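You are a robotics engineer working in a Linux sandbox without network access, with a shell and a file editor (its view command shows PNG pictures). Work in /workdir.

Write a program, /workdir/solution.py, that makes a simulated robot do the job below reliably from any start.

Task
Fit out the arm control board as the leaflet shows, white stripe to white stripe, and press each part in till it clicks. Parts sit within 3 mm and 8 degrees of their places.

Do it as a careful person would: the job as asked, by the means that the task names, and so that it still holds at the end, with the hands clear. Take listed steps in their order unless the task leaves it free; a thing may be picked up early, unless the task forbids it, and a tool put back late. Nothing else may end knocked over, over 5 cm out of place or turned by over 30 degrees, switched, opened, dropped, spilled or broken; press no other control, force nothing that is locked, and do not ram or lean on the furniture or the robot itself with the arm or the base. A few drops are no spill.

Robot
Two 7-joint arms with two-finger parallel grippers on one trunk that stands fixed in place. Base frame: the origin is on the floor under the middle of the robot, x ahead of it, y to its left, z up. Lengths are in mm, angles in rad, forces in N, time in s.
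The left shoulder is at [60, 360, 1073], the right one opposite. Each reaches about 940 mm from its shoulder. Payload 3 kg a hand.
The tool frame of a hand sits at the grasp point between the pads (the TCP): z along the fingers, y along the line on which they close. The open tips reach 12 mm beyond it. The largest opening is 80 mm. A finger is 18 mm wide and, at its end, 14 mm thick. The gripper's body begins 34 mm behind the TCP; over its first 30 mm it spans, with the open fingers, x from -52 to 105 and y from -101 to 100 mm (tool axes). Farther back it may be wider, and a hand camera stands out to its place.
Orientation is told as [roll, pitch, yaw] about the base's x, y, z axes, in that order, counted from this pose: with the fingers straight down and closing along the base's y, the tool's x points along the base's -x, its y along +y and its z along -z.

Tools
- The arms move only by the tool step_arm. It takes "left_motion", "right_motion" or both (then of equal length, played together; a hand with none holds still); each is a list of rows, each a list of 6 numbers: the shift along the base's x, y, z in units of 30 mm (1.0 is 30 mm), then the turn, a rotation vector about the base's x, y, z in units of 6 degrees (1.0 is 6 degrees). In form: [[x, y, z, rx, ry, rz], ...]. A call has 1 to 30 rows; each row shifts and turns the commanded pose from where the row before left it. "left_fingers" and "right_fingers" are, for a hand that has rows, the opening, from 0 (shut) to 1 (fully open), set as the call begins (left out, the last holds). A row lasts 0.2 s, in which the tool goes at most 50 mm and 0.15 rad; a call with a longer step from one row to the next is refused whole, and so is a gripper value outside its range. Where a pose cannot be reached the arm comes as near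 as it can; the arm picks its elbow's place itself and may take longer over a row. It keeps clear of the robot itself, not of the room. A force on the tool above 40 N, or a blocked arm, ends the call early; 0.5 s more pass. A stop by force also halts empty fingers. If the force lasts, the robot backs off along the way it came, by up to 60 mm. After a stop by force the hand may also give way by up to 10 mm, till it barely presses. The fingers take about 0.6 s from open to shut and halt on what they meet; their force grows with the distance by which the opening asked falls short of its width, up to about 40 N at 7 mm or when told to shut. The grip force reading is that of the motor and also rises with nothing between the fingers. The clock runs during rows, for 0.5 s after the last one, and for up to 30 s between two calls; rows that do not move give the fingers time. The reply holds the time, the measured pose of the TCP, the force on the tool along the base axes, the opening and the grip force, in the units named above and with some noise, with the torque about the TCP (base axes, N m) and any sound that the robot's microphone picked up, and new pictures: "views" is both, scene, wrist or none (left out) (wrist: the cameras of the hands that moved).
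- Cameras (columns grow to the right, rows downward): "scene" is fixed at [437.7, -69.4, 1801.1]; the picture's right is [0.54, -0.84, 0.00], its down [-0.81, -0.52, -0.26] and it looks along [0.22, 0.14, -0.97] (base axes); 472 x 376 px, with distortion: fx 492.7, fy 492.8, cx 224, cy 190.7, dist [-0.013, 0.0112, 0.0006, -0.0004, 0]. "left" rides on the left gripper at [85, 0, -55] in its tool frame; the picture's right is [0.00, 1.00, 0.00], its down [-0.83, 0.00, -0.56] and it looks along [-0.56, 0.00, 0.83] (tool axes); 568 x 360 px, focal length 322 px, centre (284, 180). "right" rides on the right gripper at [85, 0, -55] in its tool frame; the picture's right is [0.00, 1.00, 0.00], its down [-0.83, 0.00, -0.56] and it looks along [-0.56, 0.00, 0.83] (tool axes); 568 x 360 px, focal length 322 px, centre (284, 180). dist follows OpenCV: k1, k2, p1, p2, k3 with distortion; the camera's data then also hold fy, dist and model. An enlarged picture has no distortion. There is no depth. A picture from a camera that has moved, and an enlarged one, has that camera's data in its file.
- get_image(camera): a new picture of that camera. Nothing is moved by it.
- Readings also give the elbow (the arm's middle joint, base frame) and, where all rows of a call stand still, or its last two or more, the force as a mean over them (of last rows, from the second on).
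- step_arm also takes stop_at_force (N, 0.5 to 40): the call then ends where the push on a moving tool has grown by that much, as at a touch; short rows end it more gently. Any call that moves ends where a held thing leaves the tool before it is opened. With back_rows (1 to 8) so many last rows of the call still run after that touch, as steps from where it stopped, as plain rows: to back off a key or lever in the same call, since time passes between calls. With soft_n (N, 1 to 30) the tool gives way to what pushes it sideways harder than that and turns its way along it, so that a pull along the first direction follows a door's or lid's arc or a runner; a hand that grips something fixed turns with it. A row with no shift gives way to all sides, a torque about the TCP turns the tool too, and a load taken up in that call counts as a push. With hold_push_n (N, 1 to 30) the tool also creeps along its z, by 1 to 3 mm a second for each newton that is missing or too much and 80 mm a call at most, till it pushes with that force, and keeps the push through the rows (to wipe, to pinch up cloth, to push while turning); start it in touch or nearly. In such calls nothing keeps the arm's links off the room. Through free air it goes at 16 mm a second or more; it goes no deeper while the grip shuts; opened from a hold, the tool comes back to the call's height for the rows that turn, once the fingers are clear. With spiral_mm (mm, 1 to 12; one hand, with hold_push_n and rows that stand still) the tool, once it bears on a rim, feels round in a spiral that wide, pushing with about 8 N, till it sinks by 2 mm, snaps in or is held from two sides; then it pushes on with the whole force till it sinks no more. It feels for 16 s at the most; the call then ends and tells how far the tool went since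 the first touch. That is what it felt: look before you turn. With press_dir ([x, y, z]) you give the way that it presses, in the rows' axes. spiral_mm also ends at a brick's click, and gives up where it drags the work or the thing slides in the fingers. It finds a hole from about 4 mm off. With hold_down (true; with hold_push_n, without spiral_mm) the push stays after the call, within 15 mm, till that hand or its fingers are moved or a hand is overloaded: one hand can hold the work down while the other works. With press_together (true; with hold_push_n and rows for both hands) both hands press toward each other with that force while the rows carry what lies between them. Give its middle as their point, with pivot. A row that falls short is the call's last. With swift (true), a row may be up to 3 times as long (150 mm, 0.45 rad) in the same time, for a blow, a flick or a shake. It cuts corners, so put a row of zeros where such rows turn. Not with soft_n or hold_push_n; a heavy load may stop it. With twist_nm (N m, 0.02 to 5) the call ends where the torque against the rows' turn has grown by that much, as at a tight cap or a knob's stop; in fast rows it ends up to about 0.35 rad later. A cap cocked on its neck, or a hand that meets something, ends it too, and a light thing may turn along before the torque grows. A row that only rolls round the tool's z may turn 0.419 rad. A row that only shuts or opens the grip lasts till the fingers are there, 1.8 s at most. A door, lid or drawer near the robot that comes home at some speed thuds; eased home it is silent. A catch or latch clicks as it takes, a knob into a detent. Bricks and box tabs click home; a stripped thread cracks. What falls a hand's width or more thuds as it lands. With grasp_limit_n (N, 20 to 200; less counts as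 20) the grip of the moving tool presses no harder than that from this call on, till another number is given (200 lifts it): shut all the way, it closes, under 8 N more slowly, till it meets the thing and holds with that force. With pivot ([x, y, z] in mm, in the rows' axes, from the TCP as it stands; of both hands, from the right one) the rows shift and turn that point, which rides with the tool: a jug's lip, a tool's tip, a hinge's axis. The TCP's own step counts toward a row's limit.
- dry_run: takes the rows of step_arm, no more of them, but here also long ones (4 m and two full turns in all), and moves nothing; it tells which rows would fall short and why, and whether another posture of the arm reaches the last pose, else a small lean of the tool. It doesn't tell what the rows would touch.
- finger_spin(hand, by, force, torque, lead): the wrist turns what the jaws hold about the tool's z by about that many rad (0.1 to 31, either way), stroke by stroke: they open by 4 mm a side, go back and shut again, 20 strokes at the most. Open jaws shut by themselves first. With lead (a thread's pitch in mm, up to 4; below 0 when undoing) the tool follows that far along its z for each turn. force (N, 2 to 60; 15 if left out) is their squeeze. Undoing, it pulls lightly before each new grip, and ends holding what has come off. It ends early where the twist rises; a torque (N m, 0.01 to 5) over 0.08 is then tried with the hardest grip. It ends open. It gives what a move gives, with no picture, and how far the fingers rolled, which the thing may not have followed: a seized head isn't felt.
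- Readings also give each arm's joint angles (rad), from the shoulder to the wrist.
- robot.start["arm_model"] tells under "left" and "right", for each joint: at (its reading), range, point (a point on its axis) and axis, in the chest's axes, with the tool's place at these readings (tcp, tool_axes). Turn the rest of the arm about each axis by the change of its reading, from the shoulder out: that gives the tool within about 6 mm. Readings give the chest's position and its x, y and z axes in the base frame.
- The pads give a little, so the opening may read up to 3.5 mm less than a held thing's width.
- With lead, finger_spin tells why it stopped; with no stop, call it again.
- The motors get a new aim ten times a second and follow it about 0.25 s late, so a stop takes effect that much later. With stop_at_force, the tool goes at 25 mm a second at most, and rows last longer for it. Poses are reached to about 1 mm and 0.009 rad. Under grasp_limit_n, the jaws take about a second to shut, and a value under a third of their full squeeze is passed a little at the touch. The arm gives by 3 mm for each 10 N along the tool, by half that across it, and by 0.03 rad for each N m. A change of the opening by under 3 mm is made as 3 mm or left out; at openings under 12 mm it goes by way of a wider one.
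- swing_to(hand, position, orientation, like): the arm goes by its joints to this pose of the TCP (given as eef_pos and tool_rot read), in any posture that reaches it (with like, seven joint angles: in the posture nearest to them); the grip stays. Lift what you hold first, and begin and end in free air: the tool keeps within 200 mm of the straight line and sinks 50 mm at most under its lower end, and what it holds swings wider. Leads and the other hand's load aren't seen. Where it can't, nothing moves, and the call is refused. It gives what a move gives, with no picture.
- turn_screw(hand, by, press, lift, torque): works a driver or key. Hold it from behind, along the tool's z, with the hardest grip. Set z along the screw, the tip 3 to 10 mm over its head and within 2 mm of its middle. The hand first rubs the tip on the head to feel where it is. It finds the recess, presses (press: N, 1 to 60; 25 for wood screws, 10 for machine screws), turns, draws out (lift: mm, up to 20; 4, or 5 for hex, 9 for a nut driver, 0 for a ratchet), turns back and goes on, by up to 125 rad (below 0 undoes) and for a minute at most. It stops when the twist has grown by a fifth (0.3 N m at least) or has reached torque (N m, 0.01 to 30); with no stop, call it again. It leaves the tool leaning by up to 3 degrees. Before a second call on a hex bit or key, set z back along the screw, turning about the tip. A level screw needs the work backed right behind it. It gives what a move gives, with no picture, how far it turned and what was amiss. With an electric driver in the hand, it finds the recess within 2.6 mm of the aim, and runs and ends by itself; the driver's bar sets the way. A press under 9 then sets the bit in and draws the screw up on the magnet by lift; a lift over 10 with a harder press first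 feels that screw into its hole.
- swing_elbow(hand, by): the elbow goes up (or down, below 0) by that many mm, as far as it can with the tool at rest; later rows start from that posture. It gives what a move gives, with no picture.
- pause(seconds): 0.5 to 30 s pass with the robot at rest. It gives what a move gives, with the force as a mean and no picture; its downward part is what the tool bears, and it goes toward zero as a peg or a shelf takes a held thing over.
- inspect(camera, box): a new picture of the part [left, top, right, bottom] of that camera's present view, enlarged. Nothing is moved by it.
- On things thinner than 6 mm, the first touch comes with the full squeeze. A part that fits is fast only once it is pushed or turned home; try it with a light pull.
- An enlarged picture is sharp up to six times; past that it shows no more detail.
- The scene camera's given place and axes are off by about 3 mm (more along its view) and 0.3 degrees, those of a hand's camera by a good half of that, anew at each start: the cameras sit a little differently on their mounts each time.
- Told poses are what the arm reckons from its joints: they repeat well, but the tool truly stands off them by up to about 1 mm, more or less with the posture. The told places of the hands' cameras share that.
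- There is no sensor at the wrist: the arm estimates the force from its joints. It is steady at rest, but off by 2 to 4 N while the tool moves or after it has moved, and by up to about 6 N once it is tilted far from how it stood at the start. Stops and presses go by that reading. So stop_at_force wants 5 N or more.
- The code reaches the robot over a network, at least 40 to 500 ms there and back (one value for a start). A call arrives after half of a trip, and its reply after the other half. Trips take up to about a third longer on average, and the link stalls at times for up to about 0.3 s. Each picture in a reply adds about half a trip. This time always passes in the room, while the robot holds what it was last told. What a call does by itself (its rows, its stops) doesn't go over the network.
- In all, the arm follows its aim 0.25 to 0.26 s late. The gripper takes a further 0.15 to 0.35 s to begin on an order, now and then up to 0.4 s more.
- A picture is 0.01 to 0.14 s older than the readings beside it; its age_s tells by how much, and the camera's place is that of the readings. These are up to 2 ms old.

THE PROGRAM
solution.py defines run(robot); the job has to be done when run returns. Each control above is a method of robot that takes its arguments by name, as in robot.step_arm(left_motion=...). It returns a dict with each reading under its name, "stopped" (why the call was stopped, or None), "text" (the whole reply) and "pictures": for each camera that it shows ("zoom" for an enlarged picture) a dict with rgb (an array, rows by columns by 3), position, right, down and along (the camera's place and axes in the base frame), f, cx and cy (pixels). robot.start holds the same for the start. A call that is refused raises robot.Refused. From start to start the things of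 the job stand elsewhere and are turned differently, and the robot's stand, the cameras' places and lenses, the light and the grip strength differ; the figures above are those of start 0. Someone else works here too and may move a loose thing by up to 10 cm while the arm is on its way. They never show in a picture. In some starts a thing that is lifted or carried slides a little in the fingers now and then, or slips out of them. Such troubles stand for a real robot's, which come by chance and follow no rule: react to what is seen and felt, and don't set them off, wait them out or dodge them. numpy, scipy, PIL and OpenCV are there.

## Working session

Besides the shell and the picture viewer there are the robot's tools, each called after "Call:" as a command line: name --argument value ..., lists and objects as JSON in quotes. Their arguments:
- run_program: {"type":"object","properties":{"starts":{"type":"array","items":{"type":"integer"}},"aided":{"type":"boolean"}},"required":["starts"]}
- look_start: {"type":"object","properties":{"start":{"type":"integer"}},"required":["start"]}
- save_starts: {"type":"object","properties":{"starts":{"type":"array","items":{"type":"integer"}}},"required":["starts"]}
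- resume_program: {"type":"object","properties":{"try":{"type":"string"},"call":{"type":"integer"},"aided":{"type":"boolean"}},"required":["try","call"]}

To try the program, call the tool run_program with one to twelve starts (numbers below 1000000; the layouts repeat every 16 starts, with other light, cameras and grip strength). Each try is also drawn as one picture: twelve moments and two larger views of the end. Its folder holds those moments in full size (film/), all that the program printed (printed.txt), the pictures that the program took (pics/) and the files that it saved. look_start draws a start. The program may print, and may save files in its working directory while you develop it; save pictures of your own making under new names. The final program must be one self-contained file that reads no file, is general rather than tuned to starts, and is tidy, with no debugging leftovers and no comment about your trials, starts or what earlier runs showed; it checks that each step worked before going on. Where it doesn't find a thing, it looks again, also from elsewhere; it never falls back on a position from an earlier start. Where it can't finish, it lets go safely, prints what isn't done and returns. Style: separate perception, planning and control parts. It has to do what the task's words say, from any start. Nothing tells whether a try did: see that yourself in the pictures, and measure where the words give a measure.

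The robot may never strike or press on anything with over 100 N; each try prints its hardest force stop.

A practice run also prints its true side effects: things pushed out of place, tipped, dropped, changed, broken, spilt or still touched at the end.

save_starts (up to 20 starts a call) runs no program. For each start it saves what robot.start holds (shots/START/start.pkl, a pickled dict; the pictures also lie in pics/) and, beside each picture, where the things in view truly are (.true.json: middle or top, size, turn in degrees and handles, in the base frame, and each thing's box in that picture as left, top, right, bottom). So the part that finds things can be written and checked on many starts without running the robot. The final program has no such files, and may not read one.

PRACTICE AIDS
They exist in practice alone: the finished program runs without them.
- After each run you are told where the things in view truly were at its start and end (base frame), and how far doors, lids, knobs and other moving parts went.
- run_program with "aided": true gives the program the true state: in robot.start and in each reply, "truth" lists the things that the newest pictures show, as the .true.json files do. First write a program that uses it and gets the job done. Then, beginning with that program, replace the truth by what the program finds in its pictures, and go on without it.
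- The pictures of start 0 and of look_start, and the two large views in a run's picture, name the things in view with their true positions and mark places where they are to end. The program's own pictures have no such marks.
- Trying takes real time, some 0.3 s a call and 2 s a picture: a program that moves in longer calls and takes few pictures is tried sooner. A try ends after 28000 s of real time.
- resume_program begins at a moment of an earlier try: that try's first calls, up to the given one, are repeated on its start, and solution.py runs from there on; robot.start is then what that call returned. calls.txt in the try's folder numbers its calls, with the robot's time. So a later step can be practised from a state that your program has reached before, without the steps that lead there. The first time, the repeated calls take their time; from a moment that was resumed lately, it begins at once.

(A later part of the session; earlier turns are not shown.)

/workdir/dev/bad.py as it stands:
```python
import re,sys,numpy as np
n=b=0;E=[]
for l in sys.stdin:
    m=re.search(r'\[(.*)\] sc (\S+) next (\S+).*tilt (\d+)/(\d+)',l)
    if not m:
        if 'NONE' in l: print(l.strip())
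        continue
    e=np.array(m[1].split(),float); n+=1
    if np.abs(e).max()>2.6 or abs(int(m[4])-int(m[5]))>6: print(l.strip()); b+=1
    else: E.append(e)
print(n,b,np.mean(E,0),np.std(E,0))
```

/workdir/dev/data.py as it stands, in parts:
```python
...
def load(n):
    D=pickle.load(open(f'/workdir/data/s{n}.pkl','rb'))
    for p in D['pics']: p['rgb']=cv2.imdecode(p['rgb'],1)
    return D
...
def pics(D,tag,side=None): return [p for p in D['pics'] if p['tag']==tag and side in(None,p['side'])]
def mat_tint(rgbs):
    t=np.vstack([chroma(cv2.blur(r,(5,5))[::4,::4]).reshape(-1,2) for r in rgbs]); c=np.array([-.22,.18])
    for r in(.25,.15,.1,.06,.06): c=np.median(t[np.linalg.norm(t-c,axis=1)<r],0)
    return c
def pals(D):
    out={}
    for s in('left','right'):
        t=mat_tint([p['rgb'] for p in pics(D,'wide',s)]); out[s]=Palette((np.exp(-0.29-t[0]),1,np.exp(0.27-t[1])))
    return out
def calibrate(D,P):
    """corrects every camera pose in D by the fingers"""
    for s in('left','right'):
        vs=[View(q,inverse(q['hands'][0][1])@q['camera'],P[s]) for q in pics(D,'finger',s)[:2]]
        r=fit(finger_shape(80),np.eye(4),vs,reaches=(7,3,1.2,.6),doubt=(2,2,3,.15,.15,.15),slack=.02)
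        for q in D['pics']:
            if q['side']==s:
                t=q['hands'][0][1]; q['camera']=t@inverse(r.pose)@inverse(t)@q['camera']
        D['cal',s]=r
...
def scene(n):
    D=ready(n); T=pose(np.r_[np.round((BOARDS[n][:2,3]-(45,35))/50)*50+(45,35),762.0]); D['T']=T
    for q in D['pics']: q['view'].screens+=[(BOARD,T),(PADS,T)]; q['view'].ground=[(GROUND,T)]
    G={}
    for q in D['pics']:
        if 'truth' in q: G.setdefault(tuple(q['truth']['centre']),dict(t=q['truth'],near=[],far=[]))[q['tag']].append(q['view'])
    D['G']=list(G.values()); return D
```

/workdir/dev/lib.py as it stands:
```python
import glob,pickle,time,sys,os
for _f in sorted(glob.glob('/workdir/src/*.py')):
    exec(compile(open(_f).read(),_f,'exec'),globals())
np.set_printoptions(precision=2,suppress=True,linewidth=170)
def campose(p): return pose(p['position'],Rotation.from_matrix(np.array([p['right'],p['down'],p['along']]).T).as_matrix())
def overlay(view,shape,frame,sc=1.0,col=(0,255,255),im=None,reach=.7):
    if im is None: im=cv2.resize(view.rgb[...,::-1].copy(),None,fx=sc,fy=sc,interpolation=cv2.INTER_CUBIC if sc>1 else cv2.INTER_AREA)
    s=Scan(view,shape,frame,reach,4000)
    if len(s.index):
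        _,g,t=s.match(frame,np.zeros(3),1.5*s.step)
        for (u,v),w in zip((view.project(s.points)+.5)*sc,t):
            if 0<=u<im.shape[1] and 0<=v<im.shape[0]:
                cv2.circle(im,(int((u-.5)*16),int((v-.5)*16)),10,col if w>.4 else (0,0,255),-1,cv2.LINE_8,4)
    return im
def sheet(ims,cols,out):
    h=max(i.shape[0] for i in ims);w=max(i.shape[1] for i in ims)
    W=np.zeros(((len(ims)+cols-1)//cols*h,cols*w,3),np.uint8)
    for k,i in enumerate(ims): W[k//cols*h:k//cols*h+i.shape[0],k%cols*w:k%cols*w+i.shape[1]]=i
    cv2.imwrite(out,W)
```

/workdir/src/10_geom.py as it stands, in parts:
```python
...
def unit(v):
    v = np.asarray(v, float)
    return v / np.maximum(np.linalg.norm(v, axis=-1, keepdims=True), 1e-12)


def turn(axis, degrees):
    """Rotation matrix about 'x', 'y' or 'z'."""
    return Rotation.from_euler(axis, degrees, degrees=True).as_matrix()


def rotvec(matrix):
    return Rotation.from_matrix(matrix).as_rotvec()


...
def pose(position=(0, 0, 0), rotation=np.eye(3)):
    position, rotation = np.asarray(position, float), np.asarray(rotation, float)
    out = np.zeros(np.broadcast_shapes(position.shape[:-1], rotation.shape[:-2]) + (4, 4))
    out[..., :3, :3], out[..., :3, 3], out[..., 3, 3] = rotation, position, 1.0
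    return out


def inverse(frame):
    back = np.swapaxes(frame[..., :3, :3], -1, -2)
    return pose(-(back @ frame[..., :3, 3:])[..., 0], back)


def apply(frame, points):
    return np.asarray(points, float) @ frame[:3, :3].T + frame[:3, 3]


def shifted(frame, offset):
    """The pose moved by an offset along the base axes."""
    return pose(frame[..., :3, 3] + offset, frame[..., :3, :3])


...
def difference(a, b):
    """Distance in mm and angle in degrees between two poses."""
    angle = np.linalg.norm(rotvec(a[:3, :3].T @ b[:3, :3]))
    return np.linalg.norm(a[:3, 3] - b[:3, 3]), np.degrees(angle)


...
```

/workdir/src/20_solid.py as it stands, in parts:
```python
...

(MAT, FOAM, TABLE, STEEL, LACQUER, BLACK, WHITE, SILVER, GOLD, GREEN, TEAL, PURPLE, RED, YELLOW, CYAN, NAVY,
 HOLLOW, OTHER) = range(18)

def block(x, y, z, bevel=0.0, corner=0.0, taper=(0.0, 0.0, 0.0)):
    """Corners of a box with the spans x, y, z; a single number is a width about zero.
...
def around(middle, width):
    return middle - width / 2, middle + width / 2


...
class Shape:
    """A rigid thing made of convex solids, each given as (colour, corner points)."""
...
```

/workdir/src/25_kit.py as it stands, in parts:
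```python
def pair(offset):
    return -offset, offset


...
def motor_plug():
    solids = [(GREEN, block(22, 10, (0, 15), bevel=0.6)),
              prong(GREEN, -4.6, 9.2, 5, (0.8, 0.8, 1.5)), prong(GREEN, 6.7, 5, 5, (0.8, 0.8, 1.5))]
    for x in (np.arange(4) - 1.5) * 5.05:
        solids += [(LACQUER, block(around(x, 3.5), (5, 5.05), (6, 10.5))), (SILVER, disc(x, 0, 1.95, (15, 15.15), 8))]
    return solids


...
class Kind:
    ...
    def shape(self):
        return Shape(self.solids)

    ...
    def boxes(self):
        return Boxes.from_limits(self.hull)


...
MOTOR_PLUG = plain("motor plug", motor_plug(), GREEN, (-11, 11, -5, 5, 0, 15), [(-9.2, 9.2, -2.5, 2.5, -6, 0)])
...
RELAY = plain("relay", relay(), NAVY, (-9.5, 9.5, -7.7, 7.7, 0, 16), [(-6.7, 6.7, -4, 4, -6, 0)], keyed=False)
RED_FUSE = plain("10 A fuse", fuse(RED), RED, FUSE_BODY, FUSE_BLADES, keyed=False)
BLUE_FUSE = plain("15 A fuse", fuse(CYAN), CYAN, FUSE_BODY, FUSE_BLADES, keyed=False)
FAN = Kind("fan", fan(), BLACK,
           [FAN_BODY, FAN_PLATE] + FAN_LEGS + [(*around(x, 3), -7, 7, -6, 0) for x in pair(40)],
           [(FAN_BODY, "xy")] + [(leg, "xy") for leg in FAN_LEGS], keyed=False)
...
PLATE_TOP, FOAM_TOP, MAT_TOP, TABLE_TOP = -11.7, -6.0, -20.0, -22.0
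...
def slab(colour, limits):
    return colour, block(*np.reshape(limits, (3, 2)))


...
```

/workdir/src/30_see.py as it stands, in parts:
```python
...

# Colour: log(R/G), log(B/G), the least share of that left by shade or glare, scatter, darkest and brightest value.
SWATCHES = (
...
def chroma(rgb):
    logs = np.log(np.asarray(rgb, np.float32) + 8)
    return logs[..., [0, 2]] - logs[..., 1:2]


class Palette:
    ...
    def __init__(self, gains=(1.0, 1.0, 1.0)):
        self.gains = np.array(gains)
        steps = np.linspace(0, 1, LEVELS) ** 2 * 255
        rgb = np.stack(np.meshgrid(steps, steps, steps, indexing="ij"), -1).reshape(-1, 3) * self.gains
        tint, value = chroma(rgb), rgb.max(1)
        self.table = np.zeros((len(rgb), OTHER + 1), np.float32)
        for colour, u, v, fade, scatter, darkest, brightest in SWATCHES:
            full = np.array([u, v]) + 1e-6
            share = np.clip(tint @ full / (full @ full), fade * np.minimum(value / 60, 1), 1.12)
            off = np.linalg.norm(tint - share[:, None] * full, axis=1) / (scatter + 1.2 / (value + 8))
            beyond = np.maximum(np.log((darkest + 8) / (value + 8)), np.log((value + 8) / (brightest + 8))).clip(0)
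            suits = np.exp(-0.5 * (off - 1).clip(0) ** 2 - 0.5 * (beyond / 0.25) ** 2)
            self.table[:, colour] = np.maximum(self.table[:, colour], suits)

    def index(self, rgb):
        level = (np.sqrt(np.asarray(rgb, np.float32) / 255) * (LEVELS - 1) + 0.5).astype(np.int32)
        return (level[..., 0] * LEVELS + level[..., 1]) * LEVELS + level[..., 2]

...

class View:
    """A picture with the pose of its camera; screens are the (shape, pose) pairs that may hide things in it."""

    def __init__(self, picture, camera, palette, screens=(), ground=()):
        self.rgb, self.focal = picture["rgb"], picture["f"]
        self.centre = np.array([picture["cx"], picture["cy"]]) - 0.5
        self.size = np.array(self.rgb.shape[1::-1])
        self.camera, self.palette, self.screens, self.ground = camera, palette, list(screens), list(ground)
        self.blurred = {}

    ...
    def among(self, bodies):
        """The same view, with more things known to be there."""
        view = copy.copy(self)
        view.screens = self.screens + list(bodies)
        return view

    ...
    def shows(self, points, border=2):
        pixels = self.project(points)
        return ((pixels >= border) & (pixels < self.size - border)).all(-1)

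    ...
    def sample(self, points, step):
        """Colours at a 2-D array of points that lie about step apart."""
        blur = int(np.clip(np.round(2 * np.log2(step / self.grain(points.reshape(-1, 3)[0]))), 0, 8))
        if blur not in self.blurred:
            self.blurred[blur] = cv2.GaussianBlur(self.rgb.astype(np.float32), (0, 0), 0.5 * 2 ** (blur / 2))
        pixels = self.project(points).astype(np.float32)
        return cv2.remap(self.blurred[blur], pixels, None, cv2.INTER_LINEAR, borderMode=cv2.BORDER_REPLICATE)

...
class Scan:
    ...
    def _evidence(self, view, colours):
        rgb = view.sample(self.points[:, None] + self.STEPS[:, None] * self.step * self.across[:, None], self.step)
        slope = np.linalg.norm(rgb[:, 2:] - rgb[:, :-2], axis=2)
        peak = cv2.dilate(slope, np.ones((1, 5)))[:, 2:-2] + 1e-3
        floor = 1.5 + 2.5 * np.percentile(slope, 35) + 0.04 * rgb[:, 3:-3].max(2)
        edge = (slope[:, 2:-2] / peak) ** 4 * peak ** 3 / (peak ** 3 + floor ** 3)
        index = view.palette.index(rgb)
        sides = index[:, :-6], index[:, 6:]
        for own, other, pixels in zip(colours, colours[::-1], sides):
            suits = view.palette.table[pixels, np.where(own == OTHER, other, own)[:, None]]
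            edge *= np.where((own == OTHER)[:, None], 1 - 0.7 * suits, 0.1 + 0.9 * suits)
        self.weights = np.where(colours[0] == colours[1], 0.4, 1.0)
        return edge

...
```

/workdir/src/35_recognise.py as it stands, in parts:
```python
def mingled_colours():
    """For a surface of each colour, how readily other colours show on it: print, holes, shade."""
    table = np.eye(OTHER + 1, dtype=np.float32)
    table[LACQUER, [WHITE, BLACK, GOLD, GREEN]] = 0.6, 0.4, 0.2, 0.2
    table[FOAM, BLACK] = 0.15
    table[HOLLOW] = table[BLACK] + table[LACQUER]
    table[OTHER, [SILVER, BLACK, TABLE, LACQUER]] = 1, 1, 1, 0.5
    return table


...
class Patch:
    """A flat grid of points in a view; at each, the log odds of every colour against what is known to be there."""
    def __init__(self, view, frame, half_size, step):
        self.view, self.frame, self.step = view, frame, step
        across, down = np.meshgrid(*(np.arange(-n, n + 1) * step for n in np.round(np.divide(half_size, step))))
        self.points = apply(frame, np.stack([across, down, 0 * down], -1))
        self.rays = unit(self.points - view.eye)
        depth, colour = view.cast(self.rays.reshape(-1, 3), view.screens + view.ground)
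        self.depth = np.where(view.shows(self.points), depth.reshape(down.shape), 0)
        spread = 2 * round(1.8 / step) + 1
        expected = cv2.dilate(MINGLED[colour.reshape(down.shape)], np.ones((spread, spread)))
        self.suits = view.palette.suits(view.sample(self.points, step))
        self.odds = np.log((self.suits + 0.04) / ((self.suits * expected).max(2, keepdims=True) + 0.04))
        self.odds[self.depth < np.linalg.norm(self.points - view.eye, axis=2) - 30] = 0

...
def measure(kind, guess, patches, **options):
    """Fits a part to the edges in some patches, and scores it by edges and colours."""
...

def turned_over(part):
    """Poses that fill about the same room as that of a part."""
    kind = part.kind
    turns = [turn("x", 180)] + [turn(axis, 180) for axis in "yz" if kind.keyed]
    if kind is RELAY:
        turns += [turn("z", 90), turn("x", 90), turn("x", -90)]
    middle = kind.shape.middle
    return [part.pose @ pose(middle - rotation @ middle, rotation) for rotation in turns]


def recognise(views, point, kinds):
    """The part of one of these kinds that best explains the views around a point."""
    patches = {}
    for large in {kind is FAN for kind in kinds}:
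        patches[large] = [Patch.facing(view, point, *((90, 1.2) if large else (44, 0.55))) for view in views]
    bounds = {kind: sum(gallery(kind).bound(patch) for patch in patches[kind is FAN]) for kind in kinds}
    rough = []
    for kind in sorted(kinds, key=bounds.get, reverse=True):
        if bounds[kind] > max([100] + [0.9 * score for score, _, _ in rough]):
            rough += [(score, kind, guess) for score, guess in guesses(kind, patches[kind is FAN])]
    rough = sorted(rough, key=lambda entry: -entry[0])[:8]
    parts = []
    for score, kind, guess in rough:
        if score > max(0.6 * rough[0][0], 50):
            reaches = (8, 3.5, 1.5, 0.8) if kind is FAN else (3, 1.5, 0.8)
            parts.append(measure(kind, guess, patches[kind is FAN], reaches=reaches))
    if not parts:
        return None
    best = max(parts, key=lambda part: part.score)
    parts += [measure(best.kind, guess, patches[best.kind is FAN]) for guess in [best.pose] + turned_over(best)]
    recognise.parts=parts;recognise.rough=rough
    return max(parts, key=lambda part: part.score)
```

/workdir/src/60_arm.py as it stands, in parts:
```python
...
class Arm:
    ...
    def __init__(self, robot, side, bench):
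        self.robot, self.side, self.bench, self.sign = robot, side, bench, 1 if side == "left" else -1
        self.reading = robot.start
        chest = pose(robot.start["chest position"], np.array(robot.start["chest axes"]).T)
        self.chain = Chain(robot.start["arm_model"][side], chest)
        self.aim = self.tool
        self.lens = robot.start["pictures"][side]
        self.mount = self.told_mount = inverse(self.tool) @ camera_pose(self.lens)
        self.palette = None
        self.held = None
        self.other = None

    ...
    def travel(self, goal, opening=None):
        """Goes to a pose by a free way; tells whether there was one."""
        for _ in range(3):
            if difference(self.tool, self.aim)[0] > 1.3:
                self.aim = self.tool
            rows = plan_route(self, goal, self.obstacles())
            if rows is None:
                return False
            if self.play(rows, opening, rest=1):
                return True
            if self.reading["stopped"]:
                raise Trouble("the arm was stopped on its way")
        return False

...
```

View /workdir/tmp/a.png

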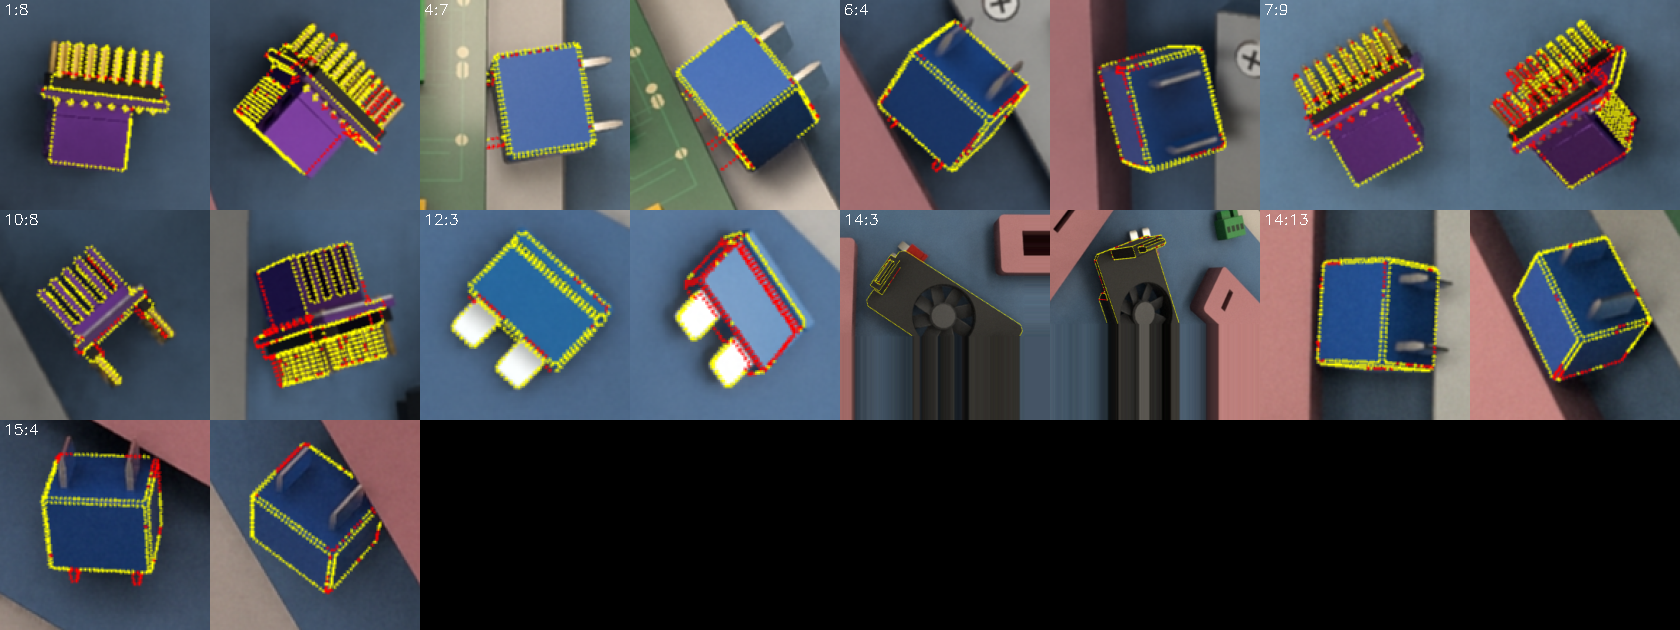

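```bash
cd /workdir/dev && cat > t9.py <<'E'
from data import *
S=pickle.load(open('../data/pix.pkl','rb'))
N='MAT FOAM TABLE STEEL LACQUER BLACK WHITE SILVER GOLD GREEN TEAL PURPLE RED YELLOW CYAN NAVY HOLLOW OTHER'.split()
G={}
for (c,o,k),x in S.items():
    if c<HOLLOW and len(x)>500: G.setdefault((c,o,k[:5] if c in(RED,SILVER,BLACK) and 'step' not in k else ''),[]).append(x)
for (c,o,k),x in sorted(G.items()):
    x=np.vstack(x); rgb=x[:,:3]*100/x[:,3:]; t=chroma(rgb); val=rgb.max(1); m=np.median(t,0)
    s=f'{N[c]}{o}{k} v{np.percentile(val,[1,5,50,90,99]).astype(int)}'
    if np.linalg.norm(m)<.1 or c<LACQUER: s+=f' {m} sd {1.48*np.median(np.abs(t-m),0)} p90 {np.percentile(np.linalg.norm(t-m,axis=1),90):.2f}'
    else:
        d=unit(m); a=t@d
        for q in(3,12,30,60,90,98):
            w=np.abs(a-np.percentile(a,q))<.04; mm=np.median(t[w],0); s+=f' {q}:({mm[0]:.2f},{mm[1]:.2f})±{1.48*np.median(np.linalg.norm(t[w]-mm,axis=1)):.2f}v{np.median(val[w]):.0f}'
    print(s)
E
python t9.py
```

```text
MAT0 v[ 66  89 133 162 187] [-0.28  0.26] sd [0.02 0.01] p90 0.03
FOAM0 v[ 44  87 168 200 234] [0.31 0.08] sd [0.02 0.01] p90 0.03
TABLE0 v[105 129 164 201 235] [ 0.   -0.01] sd [0.01 0.01] p90 0.02
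STEEL0 v[ 27  67 142 183 211] [-0.03  0.03] sd [0.01 0.01] p90 0.03
LACQUER0 v[ 57  66  92 154 207] 3:(-0.10,-0.03)±0.03v171 12:(-0.13,-0.05)±0.04v154 30:(-0.23,-0.11)±0.03v116 60:(-0.46,-0.22)±0.04v87 90:(-0.66,-0.29)±0.03v81 98:(-0.93,-0.35)±0.04v80
LACQUER1 v[ 41  47  63  82 102] 3:(-0.16,-0.12)±0.02v74 12:(-0.19,-0.14)±0.03v70 30:(-0.22,-0.18)±0.03v64 60:(-0.29,-0.24)±0.04v60 90:(-0.42,-0.35)±0.04v63 98:(-0.54,-0.44)±0.05v65
BLACK1 v[ 9 14 42 66 92] [ 0.03 -0.  ] sd [0.05 0.07] p90 0.33
BLACK1fan v[  9  18  46  67 105] [-0.03  0.02] sd [0.01 0.02] p90 0.08
BLACK1proce v[ 18  23  38  78 151] [-0.01 -0.  ] sd [0.02 0.03] p90 0.12
WHITE1 v[143 152 184 216 246] [-0.01  0.  ] sd [0.01 0.  ] p90 0.02
SILVER110 A  v[ 88 101 159 239 265] [-0.01 -0.  ] sd [0.02 0.03] p90 0.10
SILVER115 A  v[ 99 114 167 255 292] [-0.02  0.01] sd [0.02 0.03] p90 0.11
SILVER1netwo v[ 64  76 160 244 304] [-0.01 -0.02] sd [0.02 0.03] p90 0.13
SILVER1proce v[ 36  52 160 234 268] [-0.   -0.02] sd [0.01 0.02] p90 0.07
SILVER1relay v[ 42  63 109 212 270] 3:(0.01,-0.03)±0.03v103 12:(-0.02,0.00)±0.03v113 30:(-0.03,0.03)±0.03v154 60:(-0.12,0.14)±0.05v100 90:(-0.32,0.28)±0.03v109 98:(-0.39,0.42)±0.06v88
GOLD1 v[ 34  49 120 194 251] 3:(-0.04,0.03)±0.16v96 12:(0.01,-0.14)±0.09v105 30:(0.09,-0.33)±0.08v117 60:(0.14,-0.50)±0.05v119 90:(0.18,-0.66)±0.05v134 98:(0.20,-0.78)±0.05v121
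GREEN1 v[ 39  55 135 165 197] 3:(-0.59,-0.18)±0.12v64 12:(-0.61,-0.43)±0.03v143 30:(-0.66,-0.47)±0.04v139 60:(-0.73,-0.51)±0.04v136 90:(-0.79,-0.56)±0.03v136 98:(-0.83,-0.58)±0.03v136
TEAL1 v[ 26  53  83 112 190] 3:(-0.09,-0.00)±0.05v126 12:(-0.18,0.00)±0.05v110 30:(-0.41,-0.01)±0.05v79 60:(-0.61,0.00)±0.04v80 90:(-0.73,0.00)±0.03v82 98:(-0.83,0.00)±0.03v78
PURPLE1 v[ 31  46 125 195 254] 3:(0.23,0.47)±0.14v83 12:(0.36,0.65)±0.05v112 30:(0.50,0.85)±0.06v107 60:(0.58,0.93)±0.03v141 90:(0.59,0.94)±0.03v135 98:(0.59,1.04)±0.10v59
RED1 v[ 35  46 136 207 288] 3:(0.62,0.20)±0.07v57 12:(0.88,-0.04)±0.07v126 30:(1.12,-0.09)±0.08v129 60:(1.44,-0.19)±0.07v159 90:(1.59,-0.32)±0.06v149 98:(1.65,-0.35)±0.07v118
RED110 A  v[ 58  96 156 185 207] 3:(0.50,-0.01)±0.02v179 12:(0.79,-0.02)±0.04v164 30:(1.13,-0.11)±0.04v157 60:(1.29,-0.17)±0.04v158 90:(1.41,-0.24)±0.05v160 98:(1.46,-0.26)±0.04v157
RED1armin v[ 55  69 119 149 182] 3:(0.80,0.00)±0.10v107 12:(0.91,-0.02)±0.06v119 30:(1.04,-0.03)±0.06v116 60:(1.19,-0.06)±0.06v120 90:(1.31,-0.10)±0.07v122 98:(1.37,-0.13)±0.10v116
YELLOW1 v[ 62  91 168 190 210] 3:(0.16,-0.67)±0.05v95 12:(0.16,-1.07)±0.04v173 30:(0.17,-1.34)±0.04v168 60:(0.17,-1.69)±0.04v178 90:(0.18,-2.09)±0.04v167 98:(0.18,-2.25)±0.03v166
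CYAN1 v[ 66 102 152 179 201] 3:(-0.30,0.27)±0.02v188 12:(-0.50,0.35)±0.04v167 30:(-0.71,0.41)±0.03v146 60:(-0.81,0.42)±0.04v153 90:(-0.88,0.43)±0.04v155 98:(-0.90,0.43)±0.03v154
NAVY1 v[ 50  65 144 180 201] 3:(-0.29,0.40)±0.05v99 12:(-0.38,0.51)±0.04v155 30:(-0.50,0.57)±0.04v139 60:(-0.65,0.62)±0.04v147 90:(-0.75,0.65)±0.04v151 98:(-0.85,0.67)±0.03v126
```

```bash
cd /workdir && python - <<'E'
s=open('src/30_see.py').read()
a=s.index('# Colour: log(R/G)'); b=s.index('class View:')
s=s[:a]+'''# A tint is (log R/G, log B/G).  Glare and shade spread each colour along a line of tints.
# Rows: colour, how usual it is, the line's two ends, scatter, darkest and brightest value (the mat's green is 100).
SWATCHES = (
    (MAT, 1.0, (-0.26, 0.24), (-0.30, 0.27), 0.022, 50, 185),
    (MAT, 0.8, (-0.18, 0.18), (-0.30, 0.27), 0.03, 15, 80),
    (FOAM, 1.0, (0.29, 0.08), (0.34, 0.07), 0.03, 40, 270),
    (FOAM, 0.6, (0.12, 0.15), (0.38, 0.06), 0.06, 20, 130),
    (TABLE, 1.0, (0.0, 0.0), (0.01, -0.02), 0.025, 60, 280),
    (STEEL, 1.0, (0.0, 0.0), (-0.03, 0.03), 0.03, 20, 260),
    (STEEL, 0.5, (0.0, 0.0), (-0.25, 0.22), 0.04, 15, 130),
    (LACQUER, 1.0, (-0.46, -0.22), (-0.95, -0.35), 0.05, 35, 110),
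    (LACQUER, 1.0, (-0.15, -0.06), (-0.46, -0.22), 0.04, 55, 190),
    (LACQUER, 0.7, (0.0, 0.0), (-0.15, -0.06), 0.03, 130, 280),
    (MOSS, 1.0, (-0.15, -0.11), (-0.5, -0.42), 0.04, 25, 85),
    (MOSS, 0.3, (-0.05, -0.04), (-0.3, -0.25), 0.04, 70, 150),
    (BLACK, 1.0, (0.0, 0.0), (-0.03, 0.02), 0.04, 0, 72),
    (BLACK, 0.3, (0.0, 0.0), (-0.02, 0.01), 0.03, 0, 150),
    (BLACK, 0.3, (0.1, -0.2), (-0.2, 0.2), 0.12, 0, 50),
    (WHITE, 1.0, (0.0, 0.0), (-0.02, 0.01), 0.035, 90, 400),
    (SILVER, 1.0, (0.0, -0.02), (-0.03, 0.03), 0.05, 50, 400),
    (SILVER, 0.3, (0.0, 0.0), (-0.6, 0.6), 0.08, 15, 170),
    (SILVER, 0.1, (0.0, 0.0), (0.01, 0.0), 0.7, 15, 170),
    (GOLD, 1.0, (0.08, -0.3), (0.2, -0.8), 0.08, 40, 280),
    (GOLD, 0.25, (-0.05, 0.0), (0.2, -0.3), 0.18, 30, 300),
    (GREEN, 1.0, (-0.58, -0.41), (-0.84, -0.58), 0.05, 45, 210),
    (GREEN, 0.7, (-0.6, -0.2), (-0.75, -0.45), 0.09, 25, 100),
    (GREEN, 0.4, (-0.3, -0.22), (-0.58, -0.41), 0.04, 130, 250),
    (TEAL, 1.0, (-0.4, 0.0), (-0.88, 0.0), 0.05, 25, 120),
    (TEAL, 0.5, (-0.08, 0.0), (-0.4, 0.0), 0.035, 70, 190),
    (PURPLE, 1.0, (0.35, 0.65), (0.6, 1.0), 0.11, 20, 270),
    (PURPLE, 0.5, (0.15, 0.35), (0.35, 0.65), 0.1, 15, 300),
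    (RED, 1.0, (0.85, 0.0), (1.7, -0.28), 0.13, 30, 300),
    (RED, 0.6, (0.48, 0.0), (0.85, 0.0), 0.06, 130, 320),
    (RED, 0.6, (0.6, 0.2), (1.0, 0.05), 0.12, 15, 100),
    (YELLOW, 1.0, (0.16, -1.0), (0.18, -2.6), 0.09, 45, 260),
    (YELLOW, 0.5, (0.15, -0.55), (0.16, -1.0), 0.08, 30, 280),
    (CYAN, 1.0, (-0.55, 0.37), (-0.98, 0.45), 0.045, 35, 220),
    (CYAN, 0.5, (-0.27, 0.25), (-0.55, 0.37), 0.03, 175, 260),
    (NAVY, 1.0, (-0.4, 0.52), (-0.9, 0.7), 0.055, 20, 220),
    (NAVY, 0.6, (-0.25, 0.38), (-0.4, 0.52), 0.04, 15, 240),
    (HOLLOW, 1.0, (0.0, 0.0), (0.01, 0.0), 0.6, 0, 400),
)
MAT_TINT, TINTS, VALUES = np.array([-0.29, 0.27]), 104, 24


def tint_of(rgb):
    logs = np.log(np.asarray(rgb, np.float32) + 8)
    return logs[..., [0, 2]] - logs[..., 1:2]


def shade_of(rgb):
    """Row of the colour table for each pixel."""
    tints = (np.arcsinh(tint_of(rgb) / 0.4) * 20 + TINTS / 2).astype(np.int32).clip(0, TINTS - 1)
    values = (np.log(rgb.max(-1) / 8 + 1) * 6).astype(np.int32).clip(0, VALUES - 1)
    return (tints[..., 0] * TINTS + tints[..., 1]) * VALUES + values


@cache
def colour_table():
    """How well each shade suits each colour."""
    steps = 0.4 * np.sinh((np.arange(TINTS) + 0.5 - TINTS / 2) / 20)
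    tint = np.stack(np.meshgrid(steps, steps, indexing="ij"), -1).reshape(-1, 1, 2)
    value = 8 * np.exp((np.arange(VALUES) + 0.5) / 6)
    table = np.zeros((TINTS ** 2 * VALUES, OTHER + 1), np.float32)
    for colour, usual, start, end, scatter, darkest, brightest in SWATCHES:
        along = np.subtract(end, start)
        share = np.clip((tint - start) @ along / (along @ along), 0, 1)
        off = np.linalg.norm(tint - start - share[..., None] * along, axis=2) / (scatter + 1.2 / value)
        beyond = np.maximum(np.log((darkest + 8) / value), np.log(value / (brightest + 8))).clip(0)
        suits = usual * np.exp(-0.5 * (off - 0.7).clip(0) ** 2 - 0.5 * (beyond / 0.18) ** 2)
        table[:, colour] = np.maximum(table[:, colour], suits.ravel())
    return table


def white_balance(rgb):
    """Gains that give the blue mat, which fills much of the picture, its usual colour."""
    pixels = cv2.blur(rgb, (5, 5))[::3, ::3].reshape(-1, 3)
    tints, middle = tint_of(pixels), np.array([-0.22, 0.18])
    for radius in (0.25, 0.15, 0.1, 0.06, 0.06):
        on_mat = np.linalg.norm(tints - middle, axis=1) < radius
        if on_mat.mean() < 0.01:
            return None
        middle = np.median(tints[on_mat], 0)
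    red, blue = np.exp(MAT_TINT - middle)
    return np.array([red, 1, blue], np.float32) * 100 / np.median(pixels[on_mat, 1]).astype(np.float32)


'''+s[b:]
s=s.replace("camera, palette, screens","camera, gains, screens").replace("self.camera, self.palette, self.screens, self.ground = camera, palette,","self.camera, self.gains, self.screens, self.ground = camera, gains,")
s=s.replace("cv2.GaussianBlur(self.rgb.astype(np.float32), (0, 0)","cv2.GaussianBlur(self.rgb * self.gains, (0, 0)")
s=s.replace('''        index = view.palette.index(rgb)
        sides = index[:, :-6], index[:, 6:]
        for own, other, pixels in zip(colours, colours[::-1], sides):
            suits = view.palette.table[pixels, np.where(own == OTHER, other, own)[:, None]]
            edge *= np.where((own == OTHER)[:, None], 1 - 0.7 * suits, 0.1 + 0.9 * suits)''','''        shades = shade_of(rgb)
        for own, other, side in zip(colours, colours[::-1], (shades[:, :-6], shades[:, 6:])):
            suits = colour_table()[side, np.where(own == OTHER, other, own)[:, None]]
            edge *= np.where((own == OTHER)[:, None], 1 - 0.7 * suits, 0.1 + 0.9 * np.sqrt(suits))''')
open('src/30_see.py','w').write(s)
s=open('src/20_solid.py').read()
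s=s.replace("LACQUER, BLACK, WHITE, SILVER, GOLD, GREEN, TEAL, PURPLE, RED, YELLOW, CYAN, NAVY,\n HOLLOW, OTHER) = range(18)","LACQUER, BLACK, WHITE, SILVER, GOLD, GREEN, MOSS, TEAL, PURPLE, RED, YELLOW, CYAN, NAVY,\n HOLLOW, OTHER) = range(19)")
open('src/20_solid.py','w').write(s)
s=open('src/25_kit.py').read()
s=s.replace("[(LACQUER, block(around(x, 3.5)","[(MOSS, block(around(x, 3.5)")
open('src/25_kit.py','w').write(s)
s=open('src/35_recognise.py').read()
s=s.replace("self.suits = view.palette.suits(view.sample(self.points, step))","self.suits = colour_table()[shade_of(view.sample(self.points, step))]")
s=s.replace("table[LACQUER, [WHITE, BLACK, GOLD, GREEN]] = 0.6, 0.4, 0.2, 0.2","table[LACQUER, [WHITE, BLACK, MOSS, GOLD, GREEN]] = 0.6, 0.4, 0.4, 0.2, 0.2")
a=s.index('def turned_over'); b=s.index('def recognise')
s=s[:a]+'''def lookalikes(part):
    """Poses in which a part looks much the same: turned over, or slid by one pin."""
    kind, middle = part.kind, part.kind.shape.middle
    turns = [turn("x", 180)] + [turn(axis, 180) for axis in "yz" if kind.keyed]
    if kind is RELAY:
        turns, middle = turns + [turn("z", 90), turn("x", 90), turn("x", -90)], kind.boxes.centre[0]
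    elif kind in (MOTOR_PLUG, RED_FUSE, BLUE_FUSE):
        turns += [turn("y", 90), turn("y", -90)]
    moves = [pose(middle - rotation @ middle, rotation) for rotation in turns]
    if GOLD in kind.shape.colours:
        moves += [pose((0, y, 0)) for y in pair(2.54)] + [pose((x, 0, 0)) for x in pair(2.9)]
    return [part.pose @ move for move in moves]


def best_of(parts):
    return max(parts, key=lambda part: part.score, default=None)


'''+s[b:]
a=s.index('    if not parts:\n        return None')
s=s[:a]+'''    for _ in range(3):
        best = best_of(parts)
        if best is None:
            return None
        parts += [measure(best.kind, guess, patches[best.kind is FAN]) for guess in [best.pose] + lookalikes(best)]
        if best_of(parts).score < 1.03 * best.score:
            break
    recognise.parts=parts;recognise.rough=rough
    return best_of(parts)
'''
open('src/35_recognise.py','w').write(s)
s=open('src/60_arm.py').read()
s=s.replace("self.palette = None","self.gains = np.ones(3, np.float32)").replace("self.palette","self.gains")
open('src/60_arm.py','w').write(s)
s=open('dev/data.py').read()
a=s.index('def mat_tint'); b=s.index('def calibrate')
s=s[:a]+'''def pals(D): return {s:white_balance(pics(D,'wide',s)[0]['rgb']) for s in('left','right')}
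'''+s[b:]
open('dev/data.py','w').write(s)
E
cd dev; cat > all7.sh <<'E'
export OPENBLAS_NUM_THREADS=1
python t7.py 0 1 2 3 4 5 6 7 > ../tmp/o1.txt & python t7.py 8 9 10 11 12 13 14 15 > ../tmp/o2.txt; wait
cat ../tmp/o1.txt ../tmp/o2.txt | python bad.py
cat ../tmp/o1.txt ../tmp/o2.txt | awk '{for(i=1;i<=NF;i++){if($i=="sc")s=$(i+1);if($i=="next")n=$(i+1)} if(n>0.94*s)print "close",$0}'
E
bash all7.sh
```

```text
1 8 stepper driv purple stepper [-1.17  1.2  -3.01] sc 4021 next 3683 sup 0.68 like 0.83 tilt 97/97 t 1.4
7 9 stepper driv purple stepper [ 0.03 -1.77 -3.21] sc 3398 next 2608 sup 0.59 like 0.81 tilt 96/97 t 1.5
10 8 stepper driv purple stepper [-1.49  0.08 -2.93] sc 2823 next 2664 sup 0.61 like 0.69 tilt 102/102 t 1.6
14 3 blade fuse   fan            [35.99 22.2  18.25] sc 14290 next 12083 sup 0.73 like 0.90 tilt 180/90 t 0.6
14 7 stepper driv purple stepper [-0.07 -1.8  -2.66] sc 3560 next 3204 sup 0.62 like 0.84 tilt 99/97 t 1.5
256 5 [0.04043825 0.10394422 0.07573705] [0.59088512 0.63037267 0.74228284]
close 1 4 plug-in rela relay          [-0.55  0.85  0.25] sc 3179 next 3016 sup 0.70 like 0.96 tilt 89/90 t 0.8
close 1 10 stepper driv red stepper dr [ 0.18 -0.76  0.12] sc 3095 next 3015 sup 0.61 like 0.63 tilt 180/180 t 1.6
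close 2 4 processor mo processor modu [0.17 0.52 0.25] sc 6531 next 6385 sup 0.71 like 0.88 tilt 179/180 t 1.4
close 3 5 plug-in rela relay          [ 0.76 -0.5  -0.41] sc 3488 next 3411 sup 0.72 like 0.87 tilt 60/60 t 0.8
close 3 14 plug-in rela relay          [ 0.47 -0.19  0.31] sc 3169 next 2979 sup 0.74 like 0.92 tilt 92/90 t 0.7
close 5 4 plug-in rela relay          [ 0.22  0.13 -0.13] sc 3226 next 3034 sup 0.72 like 0.94 tilt 89/90 t 0.9
close 5 15 plug-in rela relay          [0.08 0.37 1.1 ] sc 3478 next 3401 sup 0.78 like 0.91 tilt 53/53 t 0.7
close 8 5 network modu network module [ 0.5  -0.81  0.19] sc 4511 next 4416 sup 0.64 like 0.81 tilt 180/180 t 1.3
close 10 8 stepper driv purple stepper [-1.49  0.08 -2.93] sc 2823 next 2664 sup 0.61 like 0.69 tilt 102/102 t 1.6
close 11 5 plug-in rela relay          [0.49 0.42 0.12] sc 2996 next 2888 sup 0.64 like 0.92 tilt 89/90 t 0.7
close 14 13 plug-in rela relay          [-0.69 -0.69  0.05] sc 3505 next 3300 sup 0.70 like 0.85 tilt 123/124 t 0.6
```

```bash
cd /workdir && python - <<'E'
s=open('src/35_recognise.py').read()
s=s.replace('''def lookalikes(part):
    """Poses in which a part looks much the same: turned over, or slid by one pin."""''','''def lookalikes(part, patches):
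    """Poses in which a part looks much the same: turned over, or slid by one pin."""''')
s=s.replace('''    moves = [pose(middle - rotation @ middle, rotation) for rotation in turns]
    if GOLD in kind.shape.colours:
        moves += [pose((0, y, 0)) for y in pair(2.54)] + [pose((x, 0, 0)) for x in pair(2.9)]
    return [part.pose @ move for move in moves]
''','''    poses = [part.pose @ pose(middle - rotation @ middle, rotation) for rotation in turns]
    if GOLD in kind.shape.colours:
        slides = [2.54 * part.pose[:3, 1]] + [3.4 * patch.frame[:3, 2] for patch in patches[:2] if patches[1:]]
        poses += [shifted(part.pose, way) for slide in slides for way in pair(slide)]
    return poses
''')
s=s.replace('''        parts += [measure(best.kind, guess, patches[best.kind is FAN]) for guess in [best.pose] + lookalikes(best)]
''','''        shown = patches[best.kind is FAN]
        parts += [measure(best.kind, guess, shown) for guess in [best.pose] + lookalikes(best, shown)]
''')
s=s.replace("    table[OTHER, [SILVER","    table[PRINT] = 0.6\n    table[OTHER, [SILVER")
s+='''

def strange_spots(view, board, middle, half_size):
    """Points on the bench, with their strengths, where a view shows something that is not known to be there."""
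    patch = Patch(view, board @ pose((*middle, MAT_TOP + 11)), half_size, 1.2)
    local = apply(inverse(board), patch.points)
    on_bench = (local[..., 0] > -258) & (local[..., 0] < 175) & (np.abs(local[..., 1]) < 378)
    strange = (patch.odds[..., BLACK:HOLLOW].max(2) > 1.7) & on_bench
    strange = cv2.morphologyEx(strange.astype(np.uint8), cv2.MORPH_OPEN, np.ones((3, 3)))
    strength = cv2.GaussianBlur(strange.astype(np.float32), (0, 0), 5)
    peaks = (strength >= cv2.dilate(strength, np.ones((13, 13)))) & (strength > 0.1)
    return list(zip(strength[peaks], patch.points[peaks]))
'''
open('src/35_recognise.py','w').write(s)
s=open('src/20_solid.py').read()
s=s.replace("HOLLOW, OTHER) = range(19)","HOLLOW, PRINT, OTHER) = range(20)")
open('src/20_solid.py','w').write(s)
s=open('src/25_kit.py').read()
s+='''
# The leaflet's frame lies in the middle of its lower edge, z up its slope.  Its dark drawings are (y, z, width, height).
LEAFLET_LEAN = 30.0
LEAFLET_LIMITS = (0, 150, -212, 212, 0, 308)
LEAFLET = Shape([slab(PRINT, (0, 3, *LEAFLET_LIMITS[2:]))], spacing=100)
DRAWINGS = ((152, 231, 74, 50), (100, 55, 92, 62), (-102, 48, 96, 67))
'''
open('src/25_kit.py','w').write(s)
E
cat > src/37_find.py <<'E'


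def find_board(view, height):
    """Rough pose of the circuit board, as the green oblong in a view from above; None if there is none."""
    step = 3.0
    x, y = np.meshgrid(np.arange(350, 900, step), np.arange(-330, 330, step), indexing="ij")
    points = np.stack([x, y, np.full(x.shape, height)], -1)
    tint = tint_of(view.sample(points, step))
    green = ((tint[..., 0] < -0.09) & (tint[..., 1] < -0.03) & view.shows(points)).astype(np.float32)
    best = (0.45, None)
    for yaw in range(-20, 21, 4):
        ticks = np.arange(-52, 53) * step
        along, across = np.abs(np.stack(np.meshgrid(ticks, ticks, indexing="ij"), -1) @ turn("z", yaw)[:2, :2]).T
        inside, rim = (along.T < 70) & (across.T < 105), (along.T < 85) & (across.T < 120)
        kernel = inside / inside.sum() - (rim & ~inside) / (rim & ~inside).sum()
        score = cv2.filter2D(green, -1, kernel.astype(np.float32), borderType=cv2.BORDER_CONSTANT)
        if score.max() > best[0]:
            best = score.max(), pose(points.reshape(-1, 3)[score.argmax()], turn("z", yaw))
    return best[1]


def find_leaflet(view, board):
    """Pose of the leaflet behind the board, by its dark drawings; None if they are not seen."""
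    step = 5.0
    y, z = np.meshgrid(np.arange(-400, 401, step), np.arange(0, 300, step))
    cells = np.stack([0 * y, y, z], -1)
    card = np.abs(y[0]) <= 205
    dark = sum((np.abs(y - a) < w / 2) & (np.abs(z - b) < h / 2) for a, b, w, h in DRAWINGS)[:, card].astype(np.float32)
    best = (0.45, None)
    for x, yaw in itertools.product(np.arange(110, 290, 4.0), np.arange(-24, 25, 2.0)):
        frame = board @ pose((x, 0, TABLE_TOP), turn("z", yaw) @ turn("y", LEAFLET_LEAN))
        points = apply(frame, cells)
        grey = view.sample(points, step).max(2)
        score = cv2.matchTemplate(-grey, dark, cv2.TM_CCOEFF_NORMED)[0]
        if score.max() > best[0]:
            best = score.max(), frame @ pose((0, y[0, score.argmax()] + 205, 0))
    find_leaflet.score=best[0]
    return best[1]
E
cd dev; cat > t10.py <<'E'
from data import *
LT=pickle.load(open('../data/leaf.pkl','rb'))
for n in range(16):
    D=scene(n); T=D['T']; t0=time.time(); b=find_board(pics(D,'over')[0]['view'],762); L=find_leaflet(pics(D,'leaf')[0]['view'],T)
    s=f'{n} board {b[:3,3]-T[:3,3]} {np.degrees(rotvec(b[:3,:3]))[2]:.0f} leaf {find_leaflet.score:.2f} {L[:2,3]-T[:2,3]}'
    if n in LT:
        t=LT[n]; W=pose(t['centre'],turn('z',t['yaw']+90))@pose((-96.5,0,-133),turn('y',30)); s+=f' err {(inverse(W)@L)[:3,3]} {difference(W,L)[1]:.0f}'
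    t1=time.time(); S=[]
    for side,sg in(('left',1),('right',-1)):
        for q,(x,y) in zip(pics(D,'tile',side),itertools.product((-180,-50,80),(80,260))): S+=strange_spots(q['view'].among([(LEAFLET,L)]),T,(x,sg*y),(100,120))
    C=np.array([g['t']['centre'] for g in D['G']]); big=np.array([55 if 'fan' in g['t']['name'] else 18 for g in D['G']])
    P=np.array([p for _,p in S]); st=np.array([a for a,_ in S]); d=np.linalg.norm(P[:,None,:2]-C[:,:2],axis=2)
    print(s,f't {t1-t0:.1f} {time.time()-t1:.1f}')
    print('   weak',[(g['t']['name'][:9],round(float(st[d[:,k]<big[k]].max(initial=0)),2)) for k,g in enumerate(D['G']) if st[d[:,k]<big[k]].max(initial=0)<.35],'far',np.sort(d.min(0))[-3:].round(),'false',[(round(float(a),2),*(p-T[:3,3])[:2].astype(int).tolist()) for a,p,e in zip(st,P,(d-big).min(1)) if e>0])
E
OPENBLAS_NUM_THREADS=1 python t10.py
```

```text
0 board [0. 1. 0.] 0 leaf 0.54 [173.48   4.97] t 2.1 0.9
   weak [] far [ 5.  7. 28.] false []
1 board [ 0. -2.  0.] 0 leaf 0.57 [187.36 -44.02] err [-0.93 -3.81 -0.53] 0 t 2.2 0.7
   weak [] far [ 6.  6. 18.] false [(0.33, 114, -280)]
2 board [1. 1. 0.] 0 leaf 0.51 [168.95 -29.98] err [-0.54  0.63 -0.31] 0 t 2.3 0.7
   weak [] far [ 5.  6. 28.] false [(0.31, 116, -280)]
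3 board [ 0. -2.  0.] 0 leaf 0.52 [184.09  14.85] t 2.1 0.7
   weak [] far [ 7. 12. 28.] false [(0.32, 116, -281)]
4 board [ 2. -3.  0.] 0 leaf 0.59 [166.  25.] err [-0.41 -2.69 -0.23] 1 t 2.1 0.8
   weak [('processor', 0.35)] far [ 5. 10. 16.] false [(0.11, 57, 78), (0.11, 57, 80)]
5 board [ 0. -1.  0.] 0 leaf 0.53 [160.59 -89.51] err [ 0.72 -2.52  0.42] 0 t 2.1 0.7
   weak [] far [4. 4. 5.] false [(0.3, 116, -281), (0.3, 114, -280)]
6 board [ 1. -2.  0.] 0 leaf 0.50 [155.05 -29.98] t 2.1 0.8
   weak [] far [ 5. 12. 16.] false []
7 board [ 2. -4.  0.] 0 leaf 0.55 [174.7   -9.98] t 2.2 0.8
   weak [] far [ 4.  4. 22.] false []
8 board [ 0. -3.  0.] 0 leaf 0.57 [176.6  -19.95] t 2.3 0.8
   weak [] far [ 4. 14. 15.] false []
9 board [ 1. -1.  0.] 0 leaf 0.55 [164.42 -79.81] err [-0.18 -1.55 -0.1 ] 0 t 2.4 0.8
   weak [] far [ 8. 14. 19.] false [(0.26, 113, -280)]
10 board [ 0. -1.  0.] 0 leaf 0.52 [189.65  -9.99] err [-1.62 -2.15 -0.94] 1 t 2.4 0.8
   weak [('network m', 0.0)] far [ 8. 20. 81.] false [(0.11, 57, -33), (0.11, 57, -32), (0.27, 114, -280)]
11 board [3. 2. 0.] 0 leaf 0.54 [178.87 -34.66] err [0.46 0.7  0.27] 0 t 2.3 0.8
   weak [] far [5. 6. 9.] false []
12 board [-2. -2.  0.] 0 leaf 0.56 [174.7   44.75] err [-0.95 -0.76 -0.55] 1 t 2.2 0.8
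   weak [] far [ 4.  6. 23.] false [(0.11, 57, 78), (0.11, 57, 80)]
13 board [0. 1. 0.] 0 leaf 0.58 [186.35  54.46] t 2.3 0.8
   weak [] far [ 3.  5. 19.] false [(0.11, 57, 80), (0.11, 57, 81), (0.18, 112, -279)]
14 board [1. 1. 0.] 0 leaf 0.60 [176.43  14.92] err [-0.28  1.36 -0.16] 1 t 2.2 0.8
   weak [] far [ 8. 15. 16.] false []
15 board [-1. -3.  0.] 0 leaf 0.48 [171.21  64.64] err [1.17 1.6  0.68] 0 t 2.2 0.8
   weak [] far [ 5.  7. 20.] false [(0.28, 113, -280)]
```

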